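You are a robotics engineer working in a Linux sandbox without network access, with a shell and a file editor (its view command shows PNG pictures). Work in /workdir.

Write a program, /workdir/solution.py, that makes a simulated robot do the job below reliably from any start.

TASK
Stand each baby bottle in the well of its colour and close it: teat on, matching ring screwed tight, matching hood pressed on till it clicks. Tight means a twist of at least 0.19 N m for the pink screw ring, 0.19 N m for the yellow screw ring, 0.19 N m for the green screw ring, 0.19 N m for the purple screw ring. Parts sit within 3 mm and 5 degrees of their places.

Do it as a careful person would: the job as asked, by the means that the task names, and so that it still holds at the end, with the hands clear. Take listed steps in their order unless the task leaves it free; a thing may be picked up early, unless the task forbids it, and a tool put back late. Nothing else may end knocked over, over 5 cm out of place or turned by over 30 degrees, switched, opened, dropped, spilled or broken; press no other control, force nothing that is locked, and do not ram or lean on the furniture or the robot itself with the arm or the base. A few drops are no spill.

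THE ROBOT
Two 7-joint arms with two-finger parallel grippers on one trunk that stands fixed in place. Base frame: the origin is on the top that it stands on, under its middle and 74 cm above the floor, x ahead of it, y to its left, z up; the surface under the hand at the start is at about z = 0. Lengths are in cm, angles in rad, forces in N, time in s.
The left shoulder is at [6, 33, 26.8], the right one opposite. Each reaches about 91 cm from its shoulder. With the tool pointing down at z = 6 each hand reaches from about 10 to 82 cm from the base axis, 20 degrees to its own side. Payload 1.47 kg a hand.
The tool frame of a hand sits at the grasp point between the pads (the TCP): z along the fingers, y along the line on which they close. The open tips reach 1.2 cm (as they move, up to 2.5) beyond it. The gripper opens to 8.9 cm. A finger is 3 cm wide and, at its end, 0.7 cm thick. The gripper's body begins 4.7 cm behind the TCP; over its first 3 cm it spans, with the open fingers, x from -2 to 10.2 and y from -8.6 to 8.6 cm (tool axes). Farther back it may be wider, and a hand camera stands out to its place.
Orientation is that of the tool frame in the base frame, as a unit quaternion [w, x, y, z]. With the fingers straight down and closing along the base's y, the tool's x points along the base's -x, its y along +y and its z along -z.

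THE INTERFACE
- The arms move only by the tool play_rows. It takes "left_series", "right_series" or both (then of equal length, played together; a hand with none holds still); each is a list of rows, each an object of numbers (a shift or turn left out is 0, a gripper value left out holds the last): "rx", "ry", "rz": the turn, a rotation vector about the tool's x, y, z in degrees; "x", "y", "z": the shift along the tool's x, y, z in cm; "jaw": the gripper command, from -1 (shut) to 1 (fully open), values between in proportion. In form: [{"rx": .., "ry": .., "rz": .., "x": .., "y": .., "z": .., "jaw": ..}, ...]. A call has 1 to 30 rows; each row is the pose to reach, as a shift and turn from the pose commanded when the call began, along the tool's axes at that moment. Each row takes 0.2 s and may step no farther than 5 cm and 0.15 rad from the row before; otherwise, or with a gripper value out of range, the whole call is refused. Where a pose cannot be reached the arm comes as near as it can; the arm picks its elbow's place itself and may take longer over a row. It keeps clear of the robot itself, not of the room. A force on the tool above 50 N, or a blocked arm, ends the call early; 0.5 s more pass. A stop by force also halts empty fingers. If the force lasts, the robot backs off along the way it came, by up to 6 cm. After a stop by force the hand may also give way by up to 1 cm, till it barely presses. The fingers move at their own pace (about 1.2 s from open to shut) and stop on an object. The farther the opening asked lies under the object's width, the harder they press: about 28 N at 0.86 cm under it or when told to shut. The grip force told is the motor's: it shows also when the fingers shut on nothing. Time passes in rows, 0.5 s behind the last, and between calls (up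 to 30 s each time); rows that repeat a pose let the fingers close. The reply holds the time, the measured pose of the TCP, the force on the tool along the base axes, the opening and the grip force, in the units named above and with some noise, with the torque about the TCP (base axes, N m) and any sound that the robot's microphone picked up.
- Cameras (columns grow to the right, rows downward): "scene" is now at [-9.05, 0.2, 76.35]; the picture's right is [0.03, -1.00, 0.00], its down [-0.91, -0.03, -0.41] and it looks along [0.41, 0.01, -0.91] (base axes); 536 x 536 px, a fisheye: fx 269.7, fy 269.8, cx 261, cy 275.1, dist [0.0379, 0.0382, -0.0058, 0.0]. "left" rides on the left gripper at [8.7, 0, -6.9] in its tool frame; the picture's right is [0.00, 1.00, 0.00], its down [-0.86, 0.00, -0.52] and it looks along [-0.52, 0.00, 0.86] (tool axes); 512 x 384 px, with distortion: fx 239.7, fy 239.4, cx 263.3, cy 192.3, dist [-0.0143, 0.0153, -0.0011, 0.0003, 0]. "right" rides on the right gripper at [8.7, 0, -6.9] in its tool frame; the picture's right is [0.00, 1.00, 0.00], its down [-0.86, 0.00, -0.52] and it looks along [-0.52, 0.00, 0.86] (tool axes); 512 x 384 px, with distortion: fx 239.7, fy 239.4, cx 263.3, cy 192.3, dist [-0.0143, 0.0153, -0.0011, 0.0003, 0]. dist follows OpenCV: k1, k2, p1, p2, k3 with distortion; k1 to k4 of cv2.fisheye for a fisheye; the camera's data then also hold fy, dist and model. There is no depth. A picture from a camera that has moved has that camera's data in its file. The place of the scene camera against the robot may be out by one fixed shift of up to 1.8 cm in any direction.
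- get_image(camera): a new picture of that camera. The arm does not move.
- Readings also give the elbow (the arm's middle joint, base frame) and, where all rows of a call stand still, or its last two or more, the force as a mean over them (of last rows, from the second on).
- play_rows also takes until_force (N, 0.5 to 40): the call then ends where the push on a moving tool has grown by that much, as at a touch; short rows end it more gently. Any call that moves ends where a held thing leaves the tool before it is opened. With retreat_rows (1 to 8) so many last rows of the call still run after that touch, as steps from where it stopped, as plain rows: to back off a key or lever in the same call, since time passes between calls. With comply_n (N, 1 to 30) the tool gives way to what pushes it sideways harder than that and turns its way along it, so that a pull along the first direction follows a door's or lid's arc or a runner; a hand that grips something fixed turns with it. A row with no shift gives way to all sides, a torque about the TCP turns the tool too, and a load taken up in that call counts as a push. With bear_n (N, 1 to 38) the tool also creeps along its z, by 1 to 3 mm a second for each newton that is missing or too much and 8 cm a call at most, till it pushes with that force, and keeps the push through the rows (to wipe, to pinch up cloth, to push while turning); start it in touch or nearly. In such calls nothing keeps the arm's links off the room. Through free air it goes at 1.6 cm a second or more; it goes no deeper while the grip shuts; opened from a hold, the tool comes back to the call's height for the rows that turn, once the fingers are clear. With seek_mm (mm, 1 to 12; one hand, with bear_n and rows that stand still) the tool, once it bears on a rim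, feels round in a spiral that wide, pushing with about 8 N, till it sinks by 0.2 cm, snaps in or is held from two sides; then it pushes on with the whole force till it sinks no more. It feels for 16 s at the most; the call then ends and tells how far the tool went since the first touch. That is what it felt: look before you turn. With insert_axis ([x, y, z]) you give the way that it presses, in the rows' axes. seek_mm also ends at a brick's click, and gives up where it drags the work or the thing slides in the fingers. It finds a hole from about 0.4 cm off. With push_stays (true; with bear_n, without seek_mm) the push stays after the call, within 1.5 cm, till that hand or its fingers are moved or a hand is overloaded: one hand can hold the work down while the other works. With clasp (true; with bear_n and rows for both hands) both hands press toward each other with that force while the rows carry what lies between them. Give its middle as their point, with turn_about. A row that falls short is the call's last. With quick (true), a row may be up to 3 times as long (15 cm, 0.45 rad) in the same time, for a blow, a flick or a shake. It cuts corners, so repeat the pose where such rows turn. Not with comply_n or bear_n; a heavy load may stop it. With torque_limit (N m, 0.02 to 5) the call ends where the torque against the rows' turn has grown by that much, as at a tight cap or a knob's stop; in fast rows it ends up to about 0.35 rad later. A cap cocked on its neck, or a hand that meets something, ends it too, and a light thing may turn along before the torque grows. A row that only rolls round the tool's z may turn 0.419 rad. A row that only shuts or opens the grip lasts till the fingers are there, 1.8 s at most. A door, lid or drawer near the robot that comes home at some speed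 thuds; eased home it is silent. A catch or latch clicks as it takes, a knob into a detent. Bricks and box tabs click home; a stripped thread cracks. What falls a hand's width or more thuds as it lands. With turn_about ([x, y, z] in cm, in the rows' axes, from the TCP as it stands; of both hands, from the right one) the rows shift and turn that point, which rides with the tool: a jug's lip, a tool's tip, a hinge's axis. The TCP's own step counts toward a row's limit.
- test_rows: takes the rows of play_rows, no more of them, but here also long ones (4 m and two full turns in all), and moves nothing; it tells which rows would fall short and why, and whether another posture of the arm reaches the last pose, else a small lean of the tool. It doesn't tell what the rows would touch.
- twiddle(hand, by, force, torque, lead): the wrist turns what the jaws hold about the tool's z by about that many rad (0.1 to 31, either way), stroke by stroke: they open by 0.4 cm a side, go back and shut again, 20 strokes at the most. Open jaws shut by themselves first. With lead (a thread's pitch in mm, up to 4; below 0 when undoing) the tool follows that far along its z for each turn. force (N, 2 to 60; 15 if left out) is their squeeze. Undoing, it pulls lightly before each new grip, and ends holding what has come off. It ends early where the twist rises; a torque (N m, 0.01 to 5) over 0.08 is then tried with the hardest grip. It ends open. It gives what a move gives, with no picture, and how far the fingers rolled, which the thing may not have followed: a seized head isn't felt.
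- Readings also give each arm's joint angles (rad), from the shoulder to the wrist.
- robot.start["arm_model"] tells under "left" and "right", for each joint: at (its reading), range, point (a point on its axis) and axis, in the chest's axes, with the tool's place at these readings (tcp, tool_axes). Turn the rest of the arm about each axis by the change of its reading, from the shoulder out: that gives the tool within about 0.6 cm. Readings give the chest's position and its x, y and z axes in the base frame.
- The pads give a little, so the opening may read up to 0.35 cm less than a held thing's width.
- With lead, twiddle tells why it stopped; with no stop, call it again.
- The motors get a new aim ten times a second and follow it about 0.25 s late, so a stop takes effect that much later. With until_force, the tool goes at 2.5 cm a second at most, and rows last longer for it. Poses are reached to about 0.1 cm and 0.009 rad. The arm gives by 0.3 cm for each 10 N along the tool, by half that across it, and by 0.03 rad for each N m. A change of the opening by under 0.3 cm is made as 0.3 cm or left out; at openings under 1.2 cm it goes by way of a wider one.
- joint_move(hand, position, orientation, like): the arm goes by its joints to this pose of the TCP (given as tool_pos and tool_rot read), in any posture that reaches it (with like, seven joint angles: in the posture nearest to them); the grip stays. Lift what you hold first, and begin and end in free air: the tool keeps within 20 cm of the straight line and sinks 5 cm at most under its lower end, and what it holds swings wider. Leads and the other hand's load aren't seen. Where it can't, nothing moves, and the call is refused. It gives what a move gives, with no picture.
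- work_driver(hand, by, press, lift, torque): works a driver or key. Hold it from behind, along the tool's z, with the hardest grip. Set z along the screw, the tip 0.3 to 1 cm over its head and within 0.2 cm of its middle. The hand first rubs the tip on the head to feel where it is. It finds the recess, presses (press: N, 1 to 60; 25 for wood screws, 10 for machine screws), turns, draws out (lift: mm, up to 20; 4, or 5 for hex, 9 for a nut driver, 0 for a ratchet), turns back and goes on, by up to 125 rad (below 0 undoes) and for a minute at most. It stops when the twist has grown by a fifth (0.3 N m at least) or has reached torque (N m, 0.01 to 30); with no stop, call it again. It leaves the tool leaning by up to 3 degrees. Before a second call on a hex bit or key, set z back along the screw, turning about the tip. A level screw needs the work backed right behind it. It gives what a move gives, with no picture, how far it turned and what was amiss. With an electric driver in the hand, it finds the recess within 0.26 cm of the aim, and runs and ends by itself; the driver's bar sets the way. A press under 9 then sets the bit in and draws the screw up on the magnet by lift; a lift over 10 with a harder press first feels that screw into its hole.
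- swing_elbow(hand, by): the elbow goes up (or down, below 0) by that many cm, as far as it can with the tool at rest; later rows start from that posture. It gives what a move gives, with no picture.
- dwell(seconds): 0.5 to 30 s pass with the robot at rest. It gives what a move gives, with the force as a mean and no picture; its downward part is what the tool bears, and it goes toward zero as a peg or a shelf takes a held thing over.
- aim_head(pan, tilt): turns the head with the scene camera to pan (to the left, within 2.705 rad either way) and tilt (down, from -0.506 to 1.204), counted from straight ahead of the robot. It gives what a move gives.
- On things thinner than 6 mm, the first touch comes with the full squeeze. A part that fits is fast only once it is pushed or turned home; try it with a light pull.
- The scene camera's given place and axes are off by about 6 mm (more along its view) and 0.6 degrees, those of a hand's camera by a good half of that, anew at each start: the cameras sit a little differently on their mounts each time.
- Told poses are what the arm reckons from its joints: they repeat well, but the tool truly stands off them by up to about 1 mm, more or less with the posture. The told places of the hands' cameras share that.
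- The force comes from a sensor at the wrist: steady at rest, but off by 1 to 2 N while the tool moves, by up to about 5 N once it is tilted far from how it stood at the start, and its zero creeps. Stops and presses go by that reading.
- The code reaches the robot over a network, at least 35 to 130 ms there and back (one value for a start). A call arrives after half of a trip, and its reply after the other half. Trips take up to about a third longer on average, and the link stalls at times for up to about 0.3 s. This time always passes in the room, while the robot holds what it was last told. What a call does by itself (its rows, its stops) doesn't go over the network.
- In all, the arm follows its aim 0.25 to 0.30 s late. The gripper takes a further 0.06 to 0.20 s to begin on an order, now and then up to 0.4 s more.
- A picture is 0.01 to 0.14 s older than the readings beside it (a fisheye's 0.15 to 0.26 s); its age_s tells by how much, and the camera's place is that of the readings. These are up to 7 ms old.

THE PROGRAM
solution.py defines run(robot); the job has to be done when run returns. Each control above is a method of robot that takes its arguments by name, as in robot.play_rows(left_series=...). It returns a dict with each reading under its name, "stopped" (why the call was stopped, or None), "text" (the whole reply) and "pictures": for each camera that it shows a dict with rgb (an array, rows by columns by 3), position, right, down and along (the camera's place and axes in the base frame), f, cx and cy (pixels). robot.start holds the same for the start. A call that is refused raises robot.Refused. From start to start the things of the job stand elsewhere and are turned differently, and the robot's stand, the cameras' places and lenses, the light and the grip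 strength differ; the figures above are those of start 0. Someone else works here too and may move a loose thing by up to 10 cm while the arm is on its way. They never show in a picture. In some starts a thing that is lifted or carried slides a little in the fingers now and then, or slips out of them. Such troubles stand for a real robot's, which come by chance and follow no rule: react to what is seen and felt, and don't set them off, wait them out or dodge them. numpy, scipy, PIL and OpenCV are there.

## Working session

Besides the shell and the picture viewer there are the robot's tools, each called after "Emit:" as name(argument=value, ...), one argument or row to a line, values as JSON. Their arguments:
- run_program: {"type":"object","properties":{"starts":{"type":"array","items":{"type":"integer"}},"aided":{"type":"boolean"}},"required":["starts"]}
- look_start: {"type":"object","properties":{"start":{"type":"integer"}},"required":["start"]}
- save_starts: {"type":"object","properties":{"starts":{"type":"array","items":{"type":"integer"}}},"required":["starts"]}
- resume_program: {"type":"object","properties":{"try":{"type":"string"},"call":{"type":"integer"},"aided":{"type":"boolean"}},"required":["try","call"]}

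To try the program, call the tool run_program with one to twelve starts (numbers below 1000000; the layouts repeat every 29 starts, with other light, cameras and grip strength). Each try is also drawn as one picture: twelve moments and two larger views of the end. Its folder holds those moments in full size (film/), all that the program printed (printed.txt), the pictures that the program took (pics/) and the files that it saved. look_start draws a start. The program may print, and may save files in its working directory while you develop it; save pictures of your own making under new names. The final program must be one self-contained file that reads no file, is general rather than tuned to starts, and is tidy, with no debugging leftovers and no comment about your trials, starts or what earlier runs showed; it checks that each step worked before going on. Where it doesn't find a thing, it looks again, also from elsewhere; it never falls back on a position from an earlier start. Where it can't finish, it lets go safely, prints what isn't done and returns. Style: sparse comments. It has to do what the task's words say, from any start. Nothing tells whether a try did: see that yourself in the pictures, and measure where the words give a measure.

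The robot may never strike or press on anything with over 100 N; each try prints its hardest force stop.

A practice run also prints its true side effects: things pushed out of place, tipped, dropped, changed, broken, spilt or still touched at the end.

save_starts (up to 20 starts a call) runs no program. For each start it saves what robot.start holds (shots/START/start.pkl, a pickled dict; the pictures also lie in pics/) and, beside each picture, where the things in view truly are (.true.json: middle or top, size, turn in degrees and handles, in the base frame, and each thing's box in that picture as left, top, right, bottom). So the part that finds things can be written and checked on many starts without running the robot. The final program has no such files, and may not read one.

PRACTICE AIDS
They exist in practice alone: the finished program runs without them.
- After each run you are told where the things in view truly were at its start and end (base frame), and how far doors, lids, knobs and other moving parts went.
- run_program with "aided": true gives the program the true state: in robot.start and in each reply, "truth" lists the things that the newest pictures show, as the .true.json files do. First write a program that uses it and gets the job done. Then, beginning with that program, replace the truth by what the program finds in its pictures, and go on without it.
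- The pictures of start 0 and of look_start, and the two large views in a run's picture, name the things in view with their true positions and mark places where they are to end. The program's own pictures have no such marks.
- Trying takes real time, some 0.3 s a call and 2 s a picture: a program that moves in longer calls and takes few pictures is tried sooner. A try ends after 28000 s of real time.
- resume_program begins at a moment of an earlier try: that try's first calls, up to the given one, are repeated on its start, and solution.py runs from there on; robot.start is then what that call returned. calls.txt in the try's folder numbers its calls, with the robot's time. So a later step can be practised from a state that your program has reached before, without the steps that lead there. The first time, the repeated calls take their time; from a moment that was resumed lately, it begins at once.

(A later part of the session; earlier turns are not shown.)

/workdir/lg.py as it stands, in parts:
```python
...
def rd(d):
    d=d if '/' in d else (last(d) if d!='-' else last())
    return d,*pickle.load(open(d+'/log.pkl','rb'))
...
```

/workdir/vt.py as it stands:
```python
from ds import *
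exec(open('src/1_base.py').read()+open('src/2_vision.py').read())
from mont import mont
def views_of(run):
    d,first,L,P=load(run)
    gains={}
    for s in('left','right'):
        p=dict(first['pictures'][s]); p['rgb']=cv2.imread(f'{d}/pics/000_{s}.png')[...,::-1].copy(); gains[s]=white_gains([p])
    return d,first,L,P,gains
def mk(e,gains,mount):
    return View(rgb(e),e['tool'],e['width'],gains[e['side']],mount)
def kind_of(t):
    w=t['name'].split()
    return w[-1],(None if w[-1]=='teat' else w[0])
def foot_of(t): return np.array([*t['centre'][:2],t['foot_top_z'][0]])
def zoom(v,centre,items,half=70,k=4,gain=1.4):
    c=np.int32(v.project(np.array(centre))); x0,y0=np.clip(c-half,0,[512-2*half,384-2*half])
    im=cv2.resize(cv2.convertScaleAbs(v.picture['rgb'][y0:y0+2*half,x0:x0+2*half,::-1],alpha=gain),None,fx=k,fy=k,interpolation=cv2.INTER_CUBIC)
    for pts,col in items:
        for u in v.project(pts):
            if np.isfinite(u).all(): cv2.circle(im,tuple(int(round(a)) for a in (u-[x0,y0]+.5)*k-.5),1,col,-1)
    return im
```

```bash
cd /workdir && cat q1.py nt.sh sn.sh lg.py; grep -n "SETBACK\|=====" runs/033_start9/notes.txt | head -60
```

```text
from vt import *
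import sys
ims=[]
for a in sys.argv[1:]:
    run,idx=a.split(':')
    d,first,L,P,g=views_of('runs/'+run)
    for i in map(int,idx.split(',')):
        im=rgb(P[i])['rgb'][...,::-1].copy(); cv2.putText(im,f'{run}:{i}',(4,14),0,0.5,(0,255,255),1); ims.append(im)
while len(ims)%3 and len(ims)>3: ims.append(ims[0]*0)
n=min(3,len(ims))
cv2.imwrite('v/q.png',np.vstack([np.hstack(ims[i:i+n]) for i in range(0,len(ims),n)]))
#!/bin/bash
grep -v "test every\|rejected\|\] found\|locate.*12.00" runs/$1/notes.txt | awk -v a="$2" -v b="$3" '{n=substr($1,2)+0} n>=a&&n<=b' | cut -c1-${4:-150}
#!/bin/bash
# summary notes: sn.sh RUN a b [pattern]
./nt.sh $1 $2 $3 ${5:-140} | grep -E "${4:-pick|stand up|MISSED|TOUCHED|MOVED|SETBACK|aside|ASIDE|RELAY|refused|TUMBLE|START}" | sed 's/  */ /g'
import pickle,sys,glob,numpy as np
from scipy.spatial.transform import Rotation as Rot
np.set_printoptions(precision=2,suppress=True,linewidth=220)
def last(s=None):
    return sorted(glob.glob('runs/*' if s is None else f'runs/*_start{s}'))[-1]
def rd(d):
    d=d if '/' in d else (last(d) if d!='-' else last())
    return d,*pickle.load(open(d+'/log.pkl','rb'))
def Rq(q): return Rot.from_quat(np.roll(q,-1)).as_matrix()
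def line(i,n,a,r,truth=None):
    if 'refused' in r: return f'{i} {n} REFUSED {r["refused"][:200]}'
    h=a.get('hand') or a.get('camera') or ('left' if 'left_series' in a else 'right')
    if n=='get_image': s=f'{i} img {h}'
    elif n=='test_rows': s=f'{i} test {r["text"][:200]}'
    else:
        R=Rq(r[h+'_tool_rot']); o={k:v for k,v in a.items() if not k.endswith('series') and k not in('hand','position','orientation','like')}
        ex=[x[:150] for x in r['text'].split('\n') if not x.startswith(('left','right','chest','head','time_s','taken'))]
        s=f'{i} {n[:4]} {h[0]} n{len(a.get(h+"_series",[]))} t{r["time_s"]:.0f} {np.array(r[h+"_tool_pos"])} yaw{np.degrees(np.arctan2(R[1,1],R[0,1]))+90:.0f} ln{np.degrees(np.arccos(min(1,-R[2,2]))):.0f} F{r[h+"_ft_force"]} Tz{r[h+"_torque"][2]} w{r[h+"_grip_width"]}/{r[h+"_grip_force"]}'+(f' J{np.round(r[h+"_joint angles"],1)}' if JJ else '')+f' {o or ""} {ex or ""}'
    if truth: s+=' '+' '.join(f'{t["centre"]}/{t["tilt"]}/{t["yaw"]:.0f}' for t in r.get('truth',[]) if truth in t['name'] and (n=='get_image' or 'test' in n or np.hypot(*(np.array(t['centre'][:2])-r[h+'_tool_pos'][:2]))<25))
    return s
JJ=False
if __name__=='__main__':
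    JJ='-j' in sys.argv; A=[x for x in sys.argv if x!='-j']
    d,first,L=rd(A[1]); a=int(A[2]) if len(A)>2 else 0; b=int(A[3]) if len(A)>3 else len(L)
    notes=open(d+'/notes.txt').read().split('\n')
    for i,(n,ar,r) in enumerate(L,1):
        if a<=i<=b:
            print(line(i,n,ar,r,A[4] if len(A)>4 else None))
            for x in notes:
                if x.startswith(f'[{i}] ') and ' test ' not in x[:12]: print('     ',x[:250])
39:[44] ===== pink bottle
52:[64] ===== yellow bottle
75:[102] ===== green bottle
88:[122] ===== purple bottle
101:[141] ===== pink teat
120:[170] ===== yellow teat
135:[190] ===== green teat
149:[210] ===== purple teat
176:[247] SETBACK the teat does not go into its place 
183:[269] ===== purple teat
197:[289] ===== pink ring
212:[311] ===== pink ring
225:[343] ===== yellow ring
244:[369] ===== yellow ring
257:[401] ===== green ring
295:[445] SETBACK the green ring does not go into its place 
301:[467] ===== green ring
315:[487] ===== green ring
330:[524] ===== purple ring
345:[547] ===== purple ring
358:[580] ===== pink hood
372:[601] ===== yellow hood
386:[623] ===== green hood
400:[644] ===== purple hood
```

```bash
cd /workdir && python3 lg.py runs/033_start7 384 425 "purple screw" | cut -c1-330; python3 q1.py 033_start7:389,392,397,402,407,417
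```

```text
384 play l n30 t641 [ 7.86 46.03  6.25] yaw80 ln27 F[1.0, -1.0, 0.8] Tz-0.07 w7.0/0.0 {'until_force': 6}  [7.8, 45.5, 0.9]/0/165
385 play l n1 t642 [ 7.88 46.07  5.77] yaw80 ln27 F[1.1, -1.0, 1.1] Tz-0.07 w7.0/0.1 {'until_force': 6}  [7.8, 45.5, 0.9]/0/165
386 img left [7.8, 45.5, 0.9]/0/165
      [386] locate purple ring 1.50 score 0.55 quality 1.00 [ 7.81 45.62  0.  ]
387 play l n6 t644 [ 7.85 46.07  2.9 ] yaw80 ln27 F[0.9, -1.1, 1.0] Tz-0.06 w7.0/0.0 {'until_force': 6}  [7.8, 45.5, 0.9]/0/165
388 play l n2 t645 [ 7.94 46.1   2.92] yaw80 ln27 F[1.1, -1.1, 1.3] Tz-0.07 w5.52/27.7   [7.8, 45.5, 0.9]/0/165
389 img left [7.8, 45.5, 0.9]/0/165
      [389] in hand purple ring quality 0.97 shift [ 0.02  0.01 -0.01] pivot 0.00 foot [ 7.86 45.64 -0.  ]
390 test every row is in reach [7.8, 45.5, 0.9]/0/165
      [390] carry at 20.42 goal cost 2.38
391 play l n27 t652 [25.26  6.25 20.4 ] yaw-60 ln27 F[1.1, -1.1, 1.1] Tz0.03 w5.4/24.0   [24.7, 7.2, 18.4]/1/14
392 img left [24.7, 7.2, 18.4]/1/14
      [392] in hand purple ring quality 0.97 shift [-0.22 -0.   -0.19] pivot 0.78 foot [24.96  6.75 17.74]
      [392] seat bottle purple quality 0.74 shift [0.   0.06 0.  ] [25.01  6.77  0.8 ]
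      [392] seat teat purple quality 1.00 shift [ 0.02 -0.08  0.  ] [25.03  6.69 11.9 ]
393 play l n1 t652 [25.32  6.14 19.67] yaw-60 ln28 F[0.9, -1.1, 1.2] Tz0.03 w5.4/23.6   [24.8, 7.1, 17.7]/1/13
394 play l n23 t657 [25.38  6.13 15.7 ] yaw-60 ln28 F[0.9, -1.1, 1.3] Tz0.03 w5.4/23.8 {'until_force': 4.0} ["stopped in row 18 (left hand): the force on the tool changed by as much as was asked; the commanded pose now lies on the row's line, as far along as t"] [24.9, 7.1, 13.7]/1/13
      [394] put purple ring True high 1.20 off [ 0.05 -0.03  1.2 ] [ 0.9 -1.1  1.3]
395 play l n6 t674 [25.39  6.05 15.22] yaw-61 ln28 F[0.3, -0.6, 7.2] Tz0.01 w5.4/23.1 {'bear_n': 6, 'seek_mm': 3, 'insert_axis': [0.46400545684035344, 0.002636406006524983, 0.8858284175763069]} ['the left tool went since the first touch: [0.0, -0.14, -0.36]'] [24.8, 7.0, 13.3]/8/13
      [395] sought [ 0.02 -0.11  0.72] [ 0.3 -0.6  7.2] None
396 play l n2 t675 [25.28  6.2  19.49] yaw-60 ln28 F[1.0, -0.9, 0.9] Tz0.03 w5.4/23.3   [24.8, 7.2, 17.5]/8/13
397 img left [24.7, 7.1, 17.5]/8/13
      [397] in hand purple ring quality 0.72 shift [-0.06 -0.01 -0.09] pivot 2.89 foot [24.96  6.74 16.95]
      [397] seat bottle purple quality 0.82 shift [0.   0.09 0.  ] [25.03  6.78  0.8 ]
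      [397] seat teat purple quality 1.00 shift [ 0.03 -0.07  0.  ] [25.06  6.71 11.9 ]
398 play l n1 t676 [25.34  6.11 19.39] yaw-60 ln31 F[0.9, -1.1, 1.2] Tz0.03 w5.4/23.3   [24.8, 7.1, 17.5]/5/13
399 play l n23 t680 [25.42  6.03 15.46] yaw-60 ln31 F[0.8, -1.0, 1.8] Tz0.03 w5.4/23.5 {'until_force': 4.0} ["stopped in row 18 (left hand): the force on the tool changed by as much as was asked; the commanded pose now lies on the row's line, as far along as t"] [24.8, 7.1, 13.6]/6/13
      [399] put purple ring True high 1.10 off [-0.02 -0.04  1.1 ] [ 0.8 -1.   1.8]
400 play l n6 t693 [25.33  6.   14.69] yaw-60 ln31 F[0.7, -1.0, 1.7] Tz0.01 w5.4/23.7 {'bear_n': 6, 'seek_mm': 3, 'insert_axis': [0.5105831274196938, -0.0029511509488700793, 0.8598233310991288]} ['the left tool went since the first touch: [-0.15, -0.02, -0.63]', 'stopped in row 6 (left hand): it sank and bears again, or is held 
      [400] sought [-0.13 -0.05  0.34] [ 0.7 -1.   1.7] stopped in row 6 (left hand): it sank and bears again, or is held from two sides; the commanded pose is now the measured one
401 play l n2 t694 [25.38  6.   19.59] yaw-60 ln31 F[0.7, -1.1, 0.9] Tz0.02 w5.4/23.7   [24.8, 7.0, 17.8]/4/13
402 img left [24.8, 7.1, 17.8]/4/13
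      [402] in hand purple ring quality 0.88 shift [ 0.   -0.    0.01] pivot 2.40 foot [24.98  6.66 17.08]
      [402] seat bottle purple quality 0.82 shift [-0.07  0.1   0.  ] [24.99  6.81  0.8 ]
      [402] seat teat purple quality 1.00 shift [-0.08  0.04  0.  ] [24.91  6.84 11.9 ]
403 play l n1 t695 [25.35  5.99 19.44] yaw-60 ln33 F[0.7, -1.2, 1.2] Tz0.01 w5.4/23.5   [24.7, 7.1, 17.7]/3/13
404 play l n23 t700 [25.32  6.   15.23] yaw-60 ln33 F[0.7, -1.0, 1.1] Tz0.02 w5.4/23.9 {'until_force': 4.0} ["stopped in row 20 (left hand): the force on the tool changed by as much as was asked; the commanded pose now lies on the row's line, as far along as t"] [24.7, 7.1, 13.5]/3/13
      [404] put purple ring True high 0.90 off [-0.01 -0.04  0.9 ] [ 0.7 -1.   1.1]
405 play l n6 t717 [25.49  5.85 14.96] yaw-61 ln33 F[-0.3, -1.0, 8.2] Tz0.0 w5.4/23.2 {'bear_n': 6, 'seek_mm': 3, 'insert_axis': [0.5454954437074175, 0.001219676785651741, 0.8381129000814785]} ['the left tool went since the first touch: [0.13, -0.14, -0.16]'] [24.9, 6.9, 13.2]/7/13
      [405] sought [ 0.15 -0.21  0.63] [-0.3 -1.   8.2] None
406 play l n2 t718 [25.29  6.19 19.25] yaw-61 ln33 F[0.5, -1.0, 1.1] Tz0.0 w5.4/23.7   [24.7, 7.3, 17.5]/7/13
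407 img left [24.7, 7.3, 17.5]/7/13
      [407] in hand purple ring quality 0.67 shift [-0.03  0.   -0.04] pivot 1.86 foot [24.87  6.93 16.82]
      [407] seat bottle purple quality 0.86 shift [ 0.14 -0.03  0.  ] [25.05  6.82  0.8 ]
      [407] seat teat purple quality 1.00 shift [-0.06  0.02  0.  ] [24.99  6.84 11.9 ]
408 play l n1 t719 [25.5   6.08 19.48] yaw-60 ln35 F[0.9, -1.0, 1.1] Tz0.03 w5.4/22.9   [24.9, 7.2, 17.8]/5/13
409 play l n23 t724 [25.52  6.03 15.17] yaw-61 ln35 F[0.5, -1.2, 2.2] Tz0.02 w5.4/23.7 {'until_force': 4.0} ["stopped in row 19 (left hand): the force on the tool changed by as much as was asked; the commanded pose now lies on the row's line, as far along as t"] [24.9, 7.1, 13.5]/5/13
      [409] put purple ring True high 0.92 off [-0.01 -0.09  0.92] [ 0.5 -1.2  2.2]
410 play l n6 t741 [25.56  5.73 14.84] yaw-62 ln35 F[1.0, -0.5, 7.8] Tz0.05 w5.4/23.1 {'bear_n': 6, 'seek_mm': 3, 'insert_axis': [0.5727014572599434, -0.003740924008230062, 0.8197554796034622]} ['the left tool went since the first touch: [0.06, -0.27, -0.23]'] [25.0, 6.9, 13.1]/6/12
      [410] sought [ 0.09 -0.36  0.59] [ 1.  -0.5  7.8] None
411 play l n2 t742 [25.5   6.18 19.17] yaw-61 ln35 F[0.7, -0.8, 1.1] Tz0.02 w5.4/23.4   [24.9, 7.3, 17.5]/6/13
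412 img left [24.9, 7.3, 17.5]/6/13
      [412] in hand purple ring quality 0.71 shift [-0.03  0.01 -0.02] pivot 1.47 foot [25.05  7.02 16.81]
      [412] seat bottle purple quality 0.88 shift [0.02 0.08 0.  ] [25.01  6.92  0.8 ]
      [412] seat teat purple quality 1.00 shift [-0.07  0.05  0.  ] [24.95  6.97 11.9 ]
413 play l n1 t743 [25.26  6.1  19.23] yaw-61 ln36 F[0.8, -0.9, 0.8] Tz0.03 w5.4/23.4   [24.6, 7.3, 17.6]/4/13
414 play l n23 t747 [25.36  6.05 15.24] yaw-61 ln36 F[0.9, -1.2, 1.2] Tz0.02 w5.4/23.6 {'until_force': 4.0} ["stopped in row 19 (left hand): the force on the tool changed by as much as was asked; the commanded pose now lies on the row's line, as far along as t"] [24.7, 7.2, 13.6]/4/13
      [414] put purple ring True high 1.05 off [ 0.08 -0.02  1.05] [ 0.9 -1.2  1.2]
415 play l n6 t764 [25.34  6.07 14.95] yaw-60 ln36 F[1.9, -1.3, 5.3] Tz0.02 w5.4/23.5 {'bear_n': 6, 'seek_mm': 3, 'insert_axis': [0.5941149519116302, -0.003779443747511546, 0.8043712698250731]} ['the left tool went since the first touch: [-0.01, 0.05, -0.14]'] [24.7, 7.2, 13.3]/6/14
      [415] sought [0.06 0.   0.76] [ 1.9 -1.3  5.3] None
416 play l n2 t766 [25.25  6.11 19.16] yaw-61 ln37 F[0.9, -1.2, 0.8] Tz0.02 w5.4/23.7   [24.6, 7.3, 17.5]/6/13
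417 img left [24.6, 7.3, 17.5]/6/13
      [417] slid? 0.58 ([24.42  7.57 16.66], [-0.01  0.01  1.  ], 0.92)
      [417] in hand purple ring quality 0.92 shift [-0.44  0.02  0.53] pivot 0.94 foot [24.42  7.57 16.66]
      [417] seat bottle purple quality 0.89 shift [ 0.08 -0.06  0.  ] [25.02  6.91  0.8 ]
      [417] seat teat purple quality 0.95 shift [-0.05  0.04  0.  ] [24.97  6.95 11.9 ]
418 play l n1 t767 [26.05  5.33 19.41] yaw-61 ln38 F[1.1, -1.0, 1.0] Tz0.04 w5.4/23.2   [25.4, 6.5, 17.8]/5/13
419 play l n23 t771 [26.04  5.37 15.43] yaw-61 ln38 F[0.6, -0.4, 3.9] Tz0.03 w5.4/23.8 {'until_force': 4.0} ["stopped in row 18 (left hand): the force on the tool changed by as much as was asked; the commanded pose now lies on the row's line, as far along as t"] [25.4, 6.6, 13.8]/5/13
      [419] put purple ring True high 1.11 off [-0.01  0.05  1.11] [ 0.6 -0.4  3.9]
420 play l n6 t788 [26.24  5.32 14.85] yaw-61 ln39 F[-1.0, -1.6, 6.9] Tz0.07 w5.4/23.7 {'bear_n': 6, 'seek_mm': 3, 'insert_axis': [0.6117379140868578, 0.00017610072961732337, 0.7910604865983343]} ['the left tool went since the first touch: [0.17, -0.02, -0.46]'] [25.5, 6.5, 13.3]/4/13
      [420] sought [0.15 0.04 0.57] [-1.  -1.6  6.9] None
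421 play l n2 t789 [25.98  5.42 19.24] yaw-60 ln39 F[0.8, -0.9, 1.0] Tz0.02 w5.4/23.4   [25.3, 6.6, 17.7]/3/14
      [421] SETBACK the purple ring does not go into its place 
422 play l n30 t792 [26.01  5.45 15.12] yaw-60 ln39 F[0.8, -1.1, 1.1] Tz0.02 w5.4/23.6 {'until_force': 4} ["stopped in row 10 (left hand): the force on the tool changed by as much as was asked; the commanded pose now lies on the row's line, as far along as t"] [25.3, 6.6, 13.6]/4/14
423 play l n2 t793 [26.02  5.43 15.12] yaw-60 ln39 F[1.0, -1.1, 1.3] Tz0.04 w7.0/0.0   [25.3, 6.7, 13.3]/15/15
424 play l n2 t794 [25.99  5.35 21.01] yaw-60 ln39 F[1.1, -1.3, 1.2] Tz0.03 w7.0/0.1   [25.3, 6.7, 13.3]/15/15
425 play l n3 t796 [26.02  5.28 33.98] yaw-60 ln38 F[1.0, -1.1, 1.1] Tz0.03 w7.0/0.0   [25.3, 6.7, 13.3]/15/15
```

View /workdir/v/q.png

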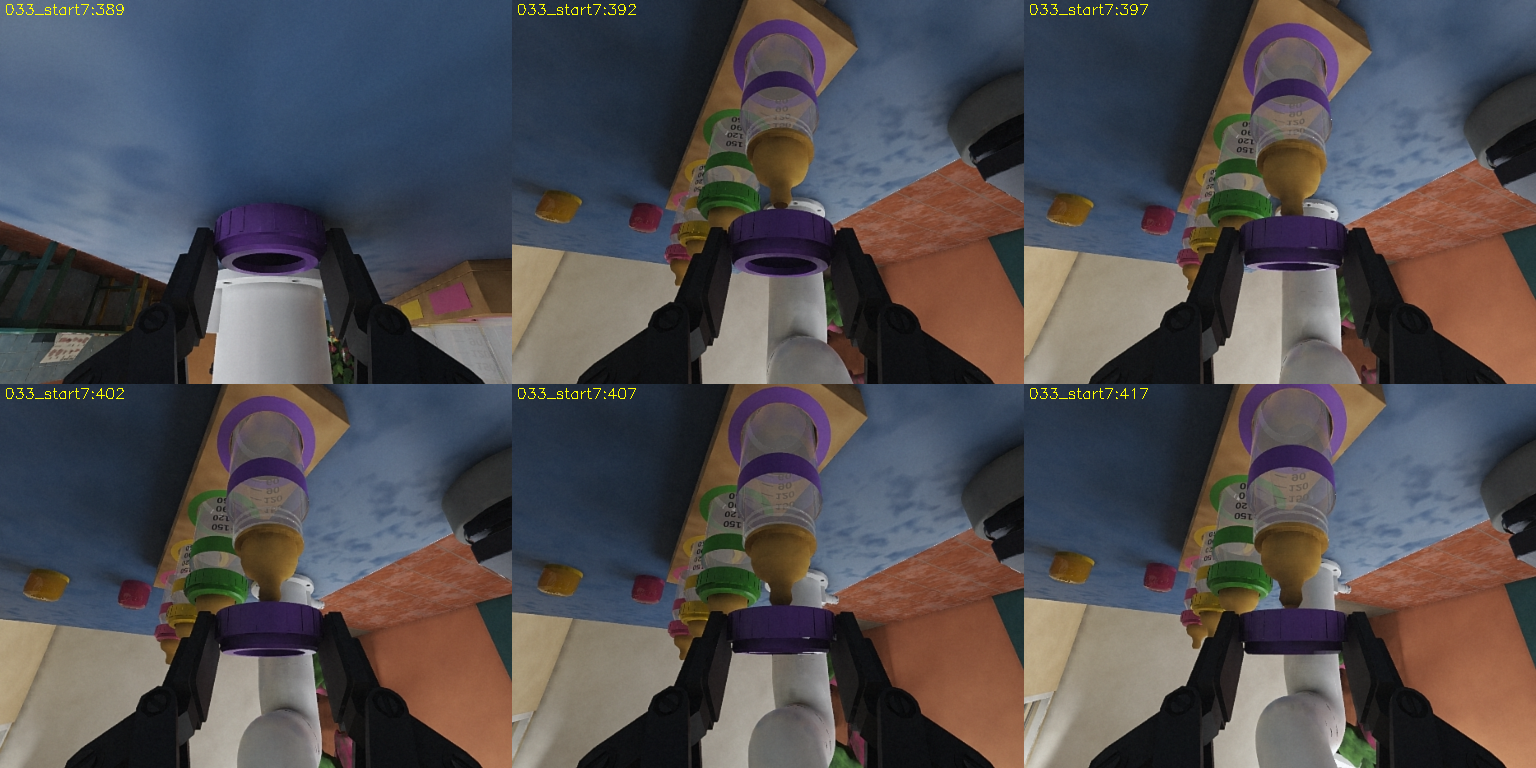

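```bash
cd /workdir && python3 lg.py runs/033_start9 218 248 "teat" | cut -c1-260 | sed "s/stopped in row.*as far along as t/STOP/" | head -70
```

```text
218 img right [25.0, 3.2, 14.1]/0/-79 [25.1, -14.4, 14.1]/0/-110 [34.3, -54.1, 2.2]/0/126 [25.0, -5.6, 14.1]/0/-16
      [218] locate teat 1.50 score 0.55 quality 1.00 [ 34.41 -54.03   0.  ]
219 play r n10 t341 [ 34.37 -54.09   3.37] yaw0 ln0 F[0.1, 0.5, 0.5] Tz-0.02 w5.8/0.1 {'until_force': 6}  [34.3, -54.1, 2.2]/0/126
220 play r n2 t343 [ 34.36 -54.09   3.39] yaw0 ln0 F[0.1, 0.5, 0.8] Tz-0.02 w2.67/7.5   [34.3, -54.1, 2.2]/0/126
221 img right [25.0, 3.2, 14.1]/0/-79 [25.1, -14.4, 14.1]/0/-110 [34.3, -54.1, 2.2]/0/126 [25.0, -5.6, 14.1]/0/-16
      [221] in hand teat quality 0.98 shift [ 0.03 -0.06  0.  ] pivot 0.00 foot [ 34.44 -54.03   0.  ]
222 test every row is in reach [25.0, 3.2, 14.1]/0/-79 [25.1, -14.4, 14.1]/0/-110 [34.3, -54.1, 2.2]/0/126 [25.0, -5.6, 14.1]/0/-16
      [222] carry at 18.29 goal cost 0.55
223 play r n16 t347 [ 24.91 -23.19  18.17] yaw60 ln0 F[0.0, 0.5, 0.1] Tz-0.01 w2.65/7.3   [25.1, -14.4, 14.1]/0/-110 [24.9, -23.2, 16.9]/0/-166 [25.0, -5.6, 14.1]/0/-16
224 img right [25.0, 3.2, 14.1]/0/-79 [25.1, -14.4, 14.1]/0/-110 [24.9, -23.2, 16.9]/0/-166 [25.0, -5.6, 14.1]/0/-16
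      [224] in hand teat quality 0.90 shift [ 0.17  0.   -0.42] pivot 1.95 foot [ 25.   -22.96  15.2 ]
      [224] seat bottle purple quality 0.93 shift [0.06 0.03 0.  ] [ 25.06 -23.08   0.8 ]
225 play r n1 t348 [ 24.97 -23.23  16.01] yaw60 ln2 F[-0.2, 0.6, 0.2] Tz-0.01 w2.65/7.8   [25.1, -14.4, 14.1]/0/-110 [24.9, -23.3, 14.7]/2/-166 [25.0, -5.6, 14.1]/0/-16
226 play r n7 t349 [ 25.07 -23.18  15.34] yaw60 ln2 F[0.4, 0.7, 0.5] Tz-0.01 w2.65/7.8 {'until_force': 2.5} ["STOP
      [226] put teat True high 0.46 off [0.03 0.06 0.46] [0.4 0.7 0.5]
227 play r n1 t350 [ 25.03 -23.34  16.06] yaw60 ln2 F[0.0, 0.4, -0.2] Tz-0.01 w2.65/7.7   [25.1, -14.4, 14.1]/0/-110 [25.0, -23.5, 14.8]/0/-166 [25.0, -5.6, 14.1]/0/-16
228 img right [25.0, 3.2, 14.1]/0/-79 [25.1, -14.4, 14.1]/0/-110 [25.0, -23.5, 14.8]/0/-166 [25.0, -5.6, 14.1]/0/-16
      [228] slid? 0.57 ([ 25.34 -22.63  13.72], [-0.01 -0.02  1.  ], 0.76)
      [228] in hand teat quality 0.76 shift [ 0.6  -0.02 -0.66] pivot 1.07 foot [ 25.34 -22.63  13.72]
      [228] seat bottle purple quality 0.75 shift [ 0.02 -0.03  0.  ] [ 25.08 -23.1    0.8 ]
229 play r n1 t351 [ 24.82 -23.74  15.66] yaw60 ln3 F[-0.2, 0.6, 3.7] Tz-0.01 w2.65/7.2   [25.1, -14.4, 14.1]/0/-110 [24.8, -23.8, 14.4]/3/-166 [25.0, -5.6, 14.1]/0/-16
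230 play r n8 t352 [ 24.81 -23.72  15.49] yaw60 ln3 F[0.2, 0.4, 2.7] Tz-0.02 w2.65/8.0 {'until_force': 2.5} ["STOP
      [230] put teat True high 1.23 off [0.02 0.05 1.23] [0.2 0.4 2.7]
231 play r n1 t353 [ 24.7  -23.81  15.5 ] yaw60 ln3 F[0.1, 0.5, 3.1] Tz-0.01 w2.65/7.9   [25.1, -14.4, 14.1]/0/-110 [24.7, -23.8, 14.2]/12/-166 [25.0, -5.6, 14.1]/0/-16
232 img right [25.0, 3.2, 14.1]/0/-79 [25.1, -14.4, 14.1]/0/-110 [24.7, -23.8, 14.2]/12/-166 [25.0, -5.6, 14.1]/0/-16
      [232] in hand teat quality 0.90 shift [ 0.   -0.04  0.08] pivot -0.29 foot [ 24.95 -23.13  13.06]
      [232] seat bottle purple quality 0.80 shift [-0.26 -0.37  0.  ] [ 24.81 -23.48   0.8 ]
233 play r n1 t354 [ 24.5  -24.23  15.5 ] yaw60 ln3 F[0.1, 0.5, 1.8] Tz-0.02 w2.65/7.2   [25.1, -14.4, 14.1]/0/-110 [24.5, -24.2, 14.3]/11/-165 [25.0, -5.6, 14.1]/0/-16
234 play r n7 t355 [ 24.57 -24.25  15.49] yaw60 ln2 F[0.2, 0.4, 1.3] Tz-0.01 w2.65/7.3 {'until_force': 2.5} ["STOP
      [234] put teat True high 1.16 off [ 0.03 -0.01  1.16] [0.2 0.4 1.3]
235 play r n1 t356 [ 24.46 -24.28  15.49] yaw60 ln2 F[0.4, 0.4, 0.8] Tz-0.02 w2.65/7.2   [25.1, -14.4, 14.1]/0/-110 [24.5, -24.2, 14.3]/11/-165 [25.0, -5.6, 14.1]/0/-16
236 img right [25.0, 3.2, 14.1]/0/-79 [25.1, -14.4, 14.1]/0/-110 [24.5, -24.2, 14.3]/11/-165 [25.0, -5.6, 14.1]/0/-16
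      [236] in hand teat quality 0.90 shift [-0.02 -0.03 -0.08] pivot 0.17 foot [ 24.7  -23.58  13.14]
      [236] seat bottle purple quality 0.85 shift [-0.24 -0.41  0.  ] [ 24.57 -23.89   0.8 ]
237 play r n1 t356 [ 24.65 -24.08  15.51] yaw60 ln3 F[0.1, 0.2, 0.8] Tz-0.02 w2.65/7.7   [25.1, -14.4, 14.1]/0/-110 [24.7, -24.0, 14.3]/12/-165 [25.0, -5.6, 14.1]/0/-16
238 play r n7 t357 [ 24.67 -24.07  15.53] yaw60 ln3 F[0.1, 0.5, 1.0] Tz-0.02 w2.65/8.0 {'until_force': 2.5} ["STOP
      [238] put teat True high 1.28 off [0.02 0.   1.28] [0.1 0.5 1. ]
239 play r n1 t358 [ 24.67 -24.08  15.5 ] yaw60 ln3 F[0.0, 0.5, 2.7] Tz-0.02 w2.65/7.5   [25.1, -14.4, 14.1]/0/-110 [24.7, -24.0, 14.3]/12/-165 [25.0, -5.6, 14.1]/0/-16
240 img right [25.0, 3.2, 14.1]/0/-79 [25.1, -14.4, 14.1]/0/-110 [24.7, -24.0, 14.3]/12/-165 [25.0, -5.6, 14.1]/0/-16
      [240] in hand teat quality 0.85 shift [ 0.03 -0.03  0.01] pivot -0.06 foot [ 24.89 -23.35  13.13]
      [240] seat bottle purple quality 0.82 shift [-0.08 -0.2   0.  ] [ 24.74 -23.68   0.8 ]
241 play r n1 t359 [ 24.3  -24.41  15.48] yaw60 ln3 F[0.5, 0.5, 2.8] Tz-0.01 w2.65/7.3   [25.1, -14.4, 14.1]/0/-110 [24.3, -24.4, 14.2]/12/-165 [25.0, -5.6, 14.1]/0/-16
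242 play r n7 t360 [ 24.36 -24.4   15.39] yaw60 ln3 F[0.0, 0.4, 0.2] Tz-0.01 w2.65/7.5 {'until_force': 2.5} ["STOP
      [242] put teat True high 1.12 off [-0.    0.03  1.12] [0.  0.4 0.2]
243 play r n1 t361 [ 24.22 -24.42  15.52] yaw60 ln3 F[-0.1, 0.6, 0.9] Tz0.0 w2.65/7.5   [25.1, -14.4, 14.1]/0/-110 [24.3, -24.4, 14.3]/12/-165 [25.0, -5.6, 14.1]/0/-16
244 img right [25.0, 3.2, 14.1]/0/-79 [25.1, -14.4, 14.1]/0/-110 [24.3, -24.4, 14.3]/12/-165 [25.0, -5.6, 14.1]/0/-16
      [244] in hand teat quality 0.98 shift [-0.03  0.02  0.06] pivot -0.22 foot [ 24.42 -23.73  13.09]
      [244] seat bottle purple quality 0.88 shift [-0.28 -0.3   0.  ] [ 24.46 -23.97   0.8 ]
245 play r n1 t362 [ 24.68 -24.54  15.56] yaw60 ln3 F[-0.1, 0.5, 1.4] Tz-0.02 w2.65/8.0   [25.1, -14.4, 14.1]/0/-110 [24.7, -24.5, 14.3]/12/-165 [25.0, -5.6, 14.1]/0/-16
246 play r n7 t363 [ 24.72 -24.51  15.57] yaw60 ln3 F[-0.2, 0.3, 0.8] Tz-0.01 w2.65/7.9 {'until_force': 2.5} ["stopped in row 2 (right hand): the force on the tool changed by as much as was asked; the commanded pose now lies on the row's line, as far along as 
      [246] put teat True high 1.24 off [-0.   -0.01  1.24] [-0.2  0.3  0.8]
247 play r n1 t364 [ 24.72 -24.51  15.57] yaw60 ln3 F[-0.1, 0.3, 0.8] Tz-0.01 w2.65/7.6   [25.1, -14.4, 14.1]/0/-110 [24.8, -24.5, 14.3]/12/-165 [25.0, -5.6, 14.1]/0/-16
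      [247] SETBACK the teat does not go into its place 
248 test every row is in reach [25.0, 3.2, 14.1]/0/-79 [25.1, -14.4, 14.1]/0/-110 [24.8, -24.5, 14.3]/12/-165 [25.0, -5.6, 14.1]/0/-16
      [248] carry at 20.43 goal cost 0.31
```

```bash
cd /workdir && python3 lg.py runs/033_start9 408 446 "green screw" | sed "s/stopped in row.*as far along as t/STOP/; s/'insert_axis[^}]*//" | cut -c1-260 | head -70
```

```text
408 play r n30 t669 [ 33.24 -10.27   6.26] yaw10 ln8 F[0.2, 1.0, 0.4] Tz0.01 w7.0/0.1 {'until_force': 6}  [33.0, -10.4, 0.9]/0/84
409 play r n1 t670 [ 33.19 -10.28   5.75] yaw10 ln8 F[0.1, 0.5, 0.5] Tz0.01 w7.0/0.0 {'until_force': 6}  [33.0, -10.4, 0.9]/0/84
410 img right [33.0, -10.4, 0.9]/0/84
      [410] locate green ring 1.50 score 0.55 quality 1.00 [ 33.12 -10.31   0.  ]
411 play r n7 t672 [ 33.21 -10.3    2.6 ] yaw10 ln8 F[0.4, 1.0, 0.5] Tz0.02 w7.0/0.0 {'until_force': 6}  [33.0, -10.4, 0.9]/0/84
412 play r n2 t674 [ 33.21 -10.3    2.68] yaw10 ln8 F[0.2, 1.0, 0.8] Tz0.01 w5.4/28.3   [33.0, -10.4, 0.9]/0/84
413 img right [33.0, -10.4, 0.9]/0/84
      [413] in hand green ring quality 1.00 shift [ 0.03 -0.04 -0.  ] pivot 0.00 foot [ 33.15 -10.27  -0.  ]
414 test every row is in reach [33.0, -10.4, 0.9]/0/84
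      [414] carry at 20.18 goal cost 0.82
415 play r n9 t676 [ 25.2  -14.41  20.17] yaw-0 ln8 F[0.6, 1.0, -0.1] Tz0.02 w5.4/27.2   [25.0, -14.4, 18.4]/1/74
416 img right [25.0, -14.4, 18.4]/1/74
      [416] in hand green ring quality 1.00 shift [-0.01 -0.03  0.04] pivot 0.56 foot [ 25.11 -14.32  17.46]
      [416] seat bottle green quality 0.60 shift [-0.12  0.07  0.  ] [ 25.   -14.25   0.8 ]
      [416] seat teat green quality 1.00 shift [ 0.16 -0.02  0.  ] [ 25.16 -14.27  11.9 ]
417 play r n1 t677 [ 25.31 -14.37  19.75] yaw0 ln8 F[0.3, 1.1, 0.0] Tz0.02 w5.4/27.0   [25.1, -14.4, 18.0]/0/74
418 play r n23 t682 [ 25.31 -14.29  15.09] yaw-0 ln8 F[0.0, 0.9, 0.7] Tz0.01 w5.4/27.3 {'until_force': 4.0} ["stopped in row 22 (right hand): the force on the tool changed by as much as was asked; the commanded pose now lies on the row's line, as far along as 
      [418] put green ring True high 0.53 off [0.06 0.04 0.53] [0.  0.9 0.7]
419 play r n6 t699 [ 25.16 -14.28  15.09] yaw1 ln8 F[1.3, 0.1, 6.0] Tz0.03 w5.35/27.4 {'bear_n': 6, 'seek_mm': 3, } ['the right tool went since the first touch: [-0.19, -0.03, 0.02]'] [25.0, -14.3, 13.3]/0/75
      [419] sought [-0.08  0.05  0.53] [1.3 0.1 6. ] None
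420 play r n2 t700 [ 25.05 -14.47  19.45] yaw0 ln8 F[0.3, 0.8, 0.1] Tz0.02 w5.35/26.7   [24.8, -14.5, 17.7]/1/75
421 img right [24.8, -14.5, 17.7]/1/75
      [421] in hand green ring quality 1.00 shift [-0.01 -0.01  0.01] pivot 0.29 foot [ 24.95 -14.4   16.73]
      [421] seat bottle green quality 0.59 shift [-0.11 -0.02  0.  ] [ 25.06 -14.29   0.8 ]
      [421] seat teat green quality 1.00 shift [-0.02 -0.03  0.  ] [ 25.03 -14.32  11.9 ]
422 play r n1 t701 [ 25.19 -14.3   19.69] yaw0 ln9 F[0.4, 1.3, 0.2] Tz0.02 w5.35/27.2   [25.0, -14.3, 17.9]/1/74
423 play r n23 t706 [ 25.18 -14.31  15.13] yaw-0 ln9 F[0.2, 0.8, 0.9] Tz0.02 w5.35/26.8 {'until_force': 4.0} ["stopped in row 21 (right hand): the force on the tool changed by as much as was asked; the commanded pose now lies on the row's line, as far along as
      [423] put green ring True high 0.56 off [0.02 0.08 0.56] [0.2 0.8 0.9]
424 play r n6 t723 [ 25.14 -14.5   15.14] yaw-1 ln8 F[1.2, 2.6, 6.2] Tz0.03 w5.35/27.7 {'bear_n': 6, 'seek_mm': 3, } ['the right tool went since the first touch: [-0.14, -0.23, 0.01]'] [25.0, -14.5, 13.4]/1/73
      [424] sought [ 0.01 -0.08  0.57] [1.2 2.6 6.2] None
425 play r n2 t724 [ 25.02 -14.65  19.39] yaw-0 ln9 F[0.2, 1.1, 0.1] Tz0.01 w5.35/26.9   [24.8, -14.7, 17.6]/1/74
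426 img right [24.8, -14.7, 17.6]/1/74
      [426] in hand green ring quality 1.00 shift [-0.    0.    0.01] pivot 0.25 foot [ 24.9  -14.55  16.67]
      [426] seat bottle green quality 0.60 shift [0.   0.05 0.  ] [ 25.04 -14.26   0.8 ]
      [426] seat teat green quality 1.00 shift [ 0.02 -0.05  0.  ] [ 25.06 -14.31  11.9 ]
427 play r n1 t725 [ 25.25 -14.39  19.7 ] yaw-0 ln9 F[0.4, 1.2, 0.0] Tz0.02 w5.35/27.3   [25.0, -14.4, 18.0]/1/74
428 play r n23 t730 [ 25.23 -14.4   15.13] yaw-0 ln8 F[0.4, 1.0, 0.8] Tz0.02 w5.35/27.3 {'until_force': 4.0} ["stopped in row 22 (right hand): the force on the tool changed by as much as was asked; the commanded pose now lies on the row's line, as far along as
      [428] put green ring True high 0.55 off [0.06 0.05 0.55] [0.4 1.  0.8]
429 play r n6 t747 [ 25.23 -14.14  15.07] yaw-0 ln9 F[0.4, 0.6, 7.0] Tz0.02 w5.35/27.6 {'bear_n': 6, 'seek_mm': 3, } ['the right tool went since the first touch: [-0.02, 0.23, 0.02]'] [25.0, -14.2, 13.3]/1/74
      [429] sought [0.04 0.31 0.5 ] [0.4 0.6 7. ] None
430 play r n2 t748 [ 25.15 -14.55  19.4 ] yaw0 ln9 F[0.6, 1.2, 0.4] Tz0.01 w5.35/27.4   [24.9, -14.6, 17.6]/1/75
431 img right [24.9, -14.6, 17.7]/1/75
      [431] in hand green ring quality 1.00 shift [ 0.01 -0.    0.02] pivot 0.14 foot [ 25.02 -14.48  16.65]
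      [431] seat bottle green quality 0.59 shift [-0.13 -0.01  0.  ] [ 24.93 -14.32   0.8 ]
      [431] seat teat green quality 0.98 shift [0.02 0.01 0.  ] [ 24.95 -14.31  11.9 ]
432 play r n1 t749 [ 25.14 -14.23  19.75] yaw0 ln9 F[0.4, 0.9, 0.1] Tz0.02 w5.35/27.1   [24.9, -14.3, 18.0]/1/75
433 play r n23 t754 [ 25.15 -14.27  15.12] yaw0 ln9 F[0.5, 0.7, 0.7] Tz0.02 w5.35/27.8 {'until_force': 4.0} ["stopped in row 21 (right hand): the force on the tool changed by as much as was asked; the commanded pose now lies on the row's line, as far along as 
      [433] put green ring True high 0.52 off [-0.01  0.04  0.52] [0.5 0.7 0.7]
434 play r n6 t771 [ 25.31 -14.42  15.09] yaw0 ln9 F[0.1, 1.3, 6.2] Tz0.02 w5.35/27.4 {'bear_n': 6, 'seek_mm': 3, } ['the right tool went since the first touch: [0.1, -0.17, 0.0]'] [25.1, -14.5, 13.3]/1/75
      [434] sought [ 0.17 -0.11  0.49] [0.1 1.3 6.2] None
435 play r n2 t772 [ 25.13 -14.48  19.48] yaw-0 ln9 F[0.3, 0.9, 0.2] Tz0.01 w5.35/27.3   [24.9, -14.5, 17.7]/1/75
436 img right [24.9, -14.5, 17.7]/1/75
      [436] in hand green ring quality 1.00 shift [ 0.02  0.01 -0.  ] pivot -0.01 foot [ 25.   -14.4   16.73]
      [436] seat bottle green quality 0.59 shift [-0.04 -0.01  0.  ] [ 24.91 -14.32   0.8 ]
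      [436] seat teat green quality 1.00 shift [ 0.06 -0.07  0.  ] [ 24.96 -14.39  11.9 ]
437 play r n1 t773 [ 24.91 -14.51  19.7 ] yaw-0 ln9 F[0.3, 0.8, 0.1] Tz0.01 w5.35/27.6   [24.7, -14.5, 18.0]/1/75
438 play r n23 t777 [ 25.01 -14.43  15.09] yaw-1 ln9 F[0.4, 0.5, 0.8] Tz0.01 w5.35/26.9 {'until_force': 4.0} ["stopped in row 21 (right hand): the force on the tool changed by as much as was asked; the commanded pose now lies on the row's line, as far along as
      [438] put green ring True high 0.49 off [0.13 0.07 0.49] [0.4 0.5 0.8]
439 play r n6 t795 [ 24.9  -14.52  15.07] yaw0 ln8 F[1.9, 0.3, 5.9] Tz0.0 w5.35/27.8 {'bear_n': 6, 'seek_mm': 3, } ['the right tool went since the first touch: [-0.22, -0.1, -0.03]'] [24.7, -14.5, 13.3]/1/75
      [439] sought [ 0.04 -0.01  0.47] [1.9 0.3 5.9] None
440 play r n2 t796 [ 24.7  -14.64  19.42] yaw-0 ln9 F[0.4, 0.9, 0.1] Tz0.01 w5.35/28.0   [24.5, -14.7, 17.7]/0/74
441 img right [24.5, -14.7, 17.7]/0/74
      [441] in hand green ring quality 1.00 shift [-0.   -0.   -0.01] pivot 0.39 foot [ 24.58 -14.56  16.68]
      [441] seat bottle green quality 0.60 shift [0.03 0.07 0.  ] [ 24.99 -14.32   0.8 ]
      [441] seat teat green quality 1.00 shift [0.02 0.02 0.  ] [ 25.01 -14.3   11.9 ]
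442 play r n1 t796 [ 25.41 -14.46  19.73] yaw-0 ln10 F[0.2, 1.1, -0.1] Tz0.03 w5.35/27.0   [25.1, -14.5, 18.0]/1/74
443 play r n23 t801 [ 25.41 -14.47  15.26] yaw-0 ln10 F[0.7, 0.6, 0.9] Tz0.02 w5.35/27.8 {'until_force': 4.0} ["stopped in row 20 (right hand): the force on the tool changed by as much as was asked; the commanded pose now lies on the row's line, as far along a
      [443] put green ring True high 0.67 off [0.05 0.03 0.67] [0.7 0.6 0.9]
444 play r n6 t818 [ 25.24 -14.32  15.14] yaw-0 ln10 F[1.0, 1.3, 6.0] Tz0.0 w5.35/26.8 {'bear_n': 6, 'seek_mm': 3, } ['the right tool went since the first touch: [-0.18, 0.13, -0.06]'] [25.0, -14.4, 13.4]/2/74
      [444] sought [-0.15  0.17  0.55] [1.  1.3 6. ] None
```

```bash
cd /workdir && python3 q1.py 033_start9:221,224,228,416,426,441; ./nt.sh 033_start9 175 190; ./nt.sh 033_start9 445 490; python3 - <<'E'
from lg import *
d,first,L=rd('runs/033_start9')
for i in (185,187,188,190,416,419,426,429,441,444,482,484,485,487):
    r=L[i-1][2]
    print(i,L[i-1][0],[(t['name'][:12],t['centre'],t['tilt']) for t in r.get('truth',[]) if np.hypot(t['centre'][0]-25,t['centre'][1]+14.4)<2])
E
```

```text
[175] locate teat 1.50 score 0.55 quality 1.00 [16.23 -4.21  0.  ]
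[178] locate teat 1.50 score 0.44 quality 0.81 [16.19 -4.19  0.  ]
[182] in hand teat quality 0.51 shift [ 0.04 -0.   -0.01] pivot 0.00 foot [16.16 -4.23  0.  ]
[183] carry at 18.48 goal cost 0.73
[185] in hand teat quality 0.98 shift [ 0.04 -0.01 -0.04] pivot 0.50 foot [24.99 -5.66 14.98]
[185] seat bottle yellow quality 0.65 shift [ 0.03 -0.07  0.  ] [24.99 -5.64  0.8 ]
[187] put teat True high 0.04 off [0.03 0.05 0.04] [-0.1  0.2  0.3]
[190] seat bottle yellow quality 0.61 shift [-0.01  0.01  0.  ] [24.98 -5.63  0.8 ]
[190] seat teat yellow quality 0.95 shift [0.06 0.03 0.  ] [25.04 -5.61 11.9 ]
[190] check ([25.03 -5.61 11.9 ], [0.01 0.   1.  ], 0.95)
[190] ===== green teat
[445] SETBACK the green ring does not go into its place 
[446] carry at 20.74 goal cost 0.84
[448] in hand green ring quality 1.00 shift [-0.03 -0.01 -0.09] pivot -0.80 foot [ 40.   -13.93   4.07]
[450] aside green ring [ 39.98 -13.96   0.  ]
[467] missing ()
[467] ===== green ring
[471] pick green ring [0. 0. 1.] left lean 0.00 fold 0 cost 0.36
[472] locate green ring 1.50 score 0.55 quality 1.00 [ 39.91 -14.     0.  ]
[476] locate green ring 1.50 score 0.55 quality 1.00 [ 39.94 -14.01   0.  ]
[479] in hand green ring quality 1.00 shift [0.05 0.01 0.  ] pivot 0.00 foot [ 40.   -14.02  -0.  ]
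[480] carry at 19.94 goal cost 0.32
[482] in hand green ring quality 0.95 shift [-0.02  0.01 -0.01] pivot 0.34 foot [ 25.01 -14.27  17.52]
[482] seat bottle green quality 0.78 shift [ 0.06 -0.01  0.  ] [ 25.06 -14.35   0.8 ]
[482] seat teat green quality 1.00 shift [ 0.02 -0.02  0.  ] [ 25.07 -14.36  11.9 ]
[484] put green ring True high -0.02 off [-0.01  0.   -0.02] [-0.3  0.3  0.4]
[487] seat bottle green quality 0.79 shift [-0.14 -0.01  0.  ] [ 24.93 -14.37   0.8 ]
[487] check ([ 24.94 -14.38  11.85], [0.05 0.01 1.  ], 0.94)
[487] ===== green ring
185 get_image [('green baby b', [25.0, -14.3, 6.6], 0)]
187 play_rows [('green baby b', [25.0, -14.3, 6.6], 0)]
188 play_rows [('green baby b', [25.0, -14.3, 6.6], 0)]
190 get_image [('green baby b', [25.0, -14.3, 6.6], 0)]
416 get_image [('bottle teat', [25.1, -14.4, 14.1], 0), ('green baby b', [25.0, -14.3, 6.6], 0), ('green screw ', [25.0, -14.4, 18.4], 1)]
419 play_rows [('bottle teat', [24.9, -14.5, 14.1], 1), ('green baby b', [24.9, -14.4, 6.6], 1), ('green screw ', [25.0, -14.3, 13.3], 0)]
426 get_image [('bottle teat', [25.0, -14.4, 14.1], 0), ('green baby b', [25.0, -14.3, 6.6], 0), ('green screw ', [24.8, -14.7, 17.6], 1)]
429 play_rows [('bottle teat', [24.9, -14.0, 14.1], 2), ('green baby b', [24.9, -14.2, 6.7], 2), ('green screw ', [25.0, -14.2, 13.3], 1)]
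441 get_image [('bottle teat', [24.9, -14.4, 14.1], 0), ('green baby b', [25.0, -14.4, 6.6], 0), ('green screw ', [24.5, -14.7, 17.7], 0)]
444 play_rows [('bottle teat', [24.7, -14.2, 14.0], 2), ('green baby b', [24.9, -14.3, 6.6], 1), ('green screw ', [25.0, -14.4, 13.4], 2)]
482 get_image [('bottle teat', [25.0, -14.4, 14.1], 0), ('green baby b', [25.0, -14.3, 6.6], 0), ('green screw ', [24.9, -14.2, 18.5], 0)]
484 play_rows [('bottle teat', [24.8, -14.4, 14.1], 0), ('green baby b', [24.9, -14.3, 6.6], 0), ('green screw ', [24.9, -14.3, 12.8], 0)]
485 play_rows [('bottle teat', [24.8, -14.3, 14.1], 0), ('green baby b', [24.9, -14.3, 6.6], 0), ('green screw ', [24.9, -14.3, 12.7], 0)]
487 get_image [('bottle teat', [24.8, -14.3, 14.1], 0), ('green baby b', [24.9, -14.3, 6.6], 0), ('green screw ', [24.9, -14.3, 12.7], 0)]
```

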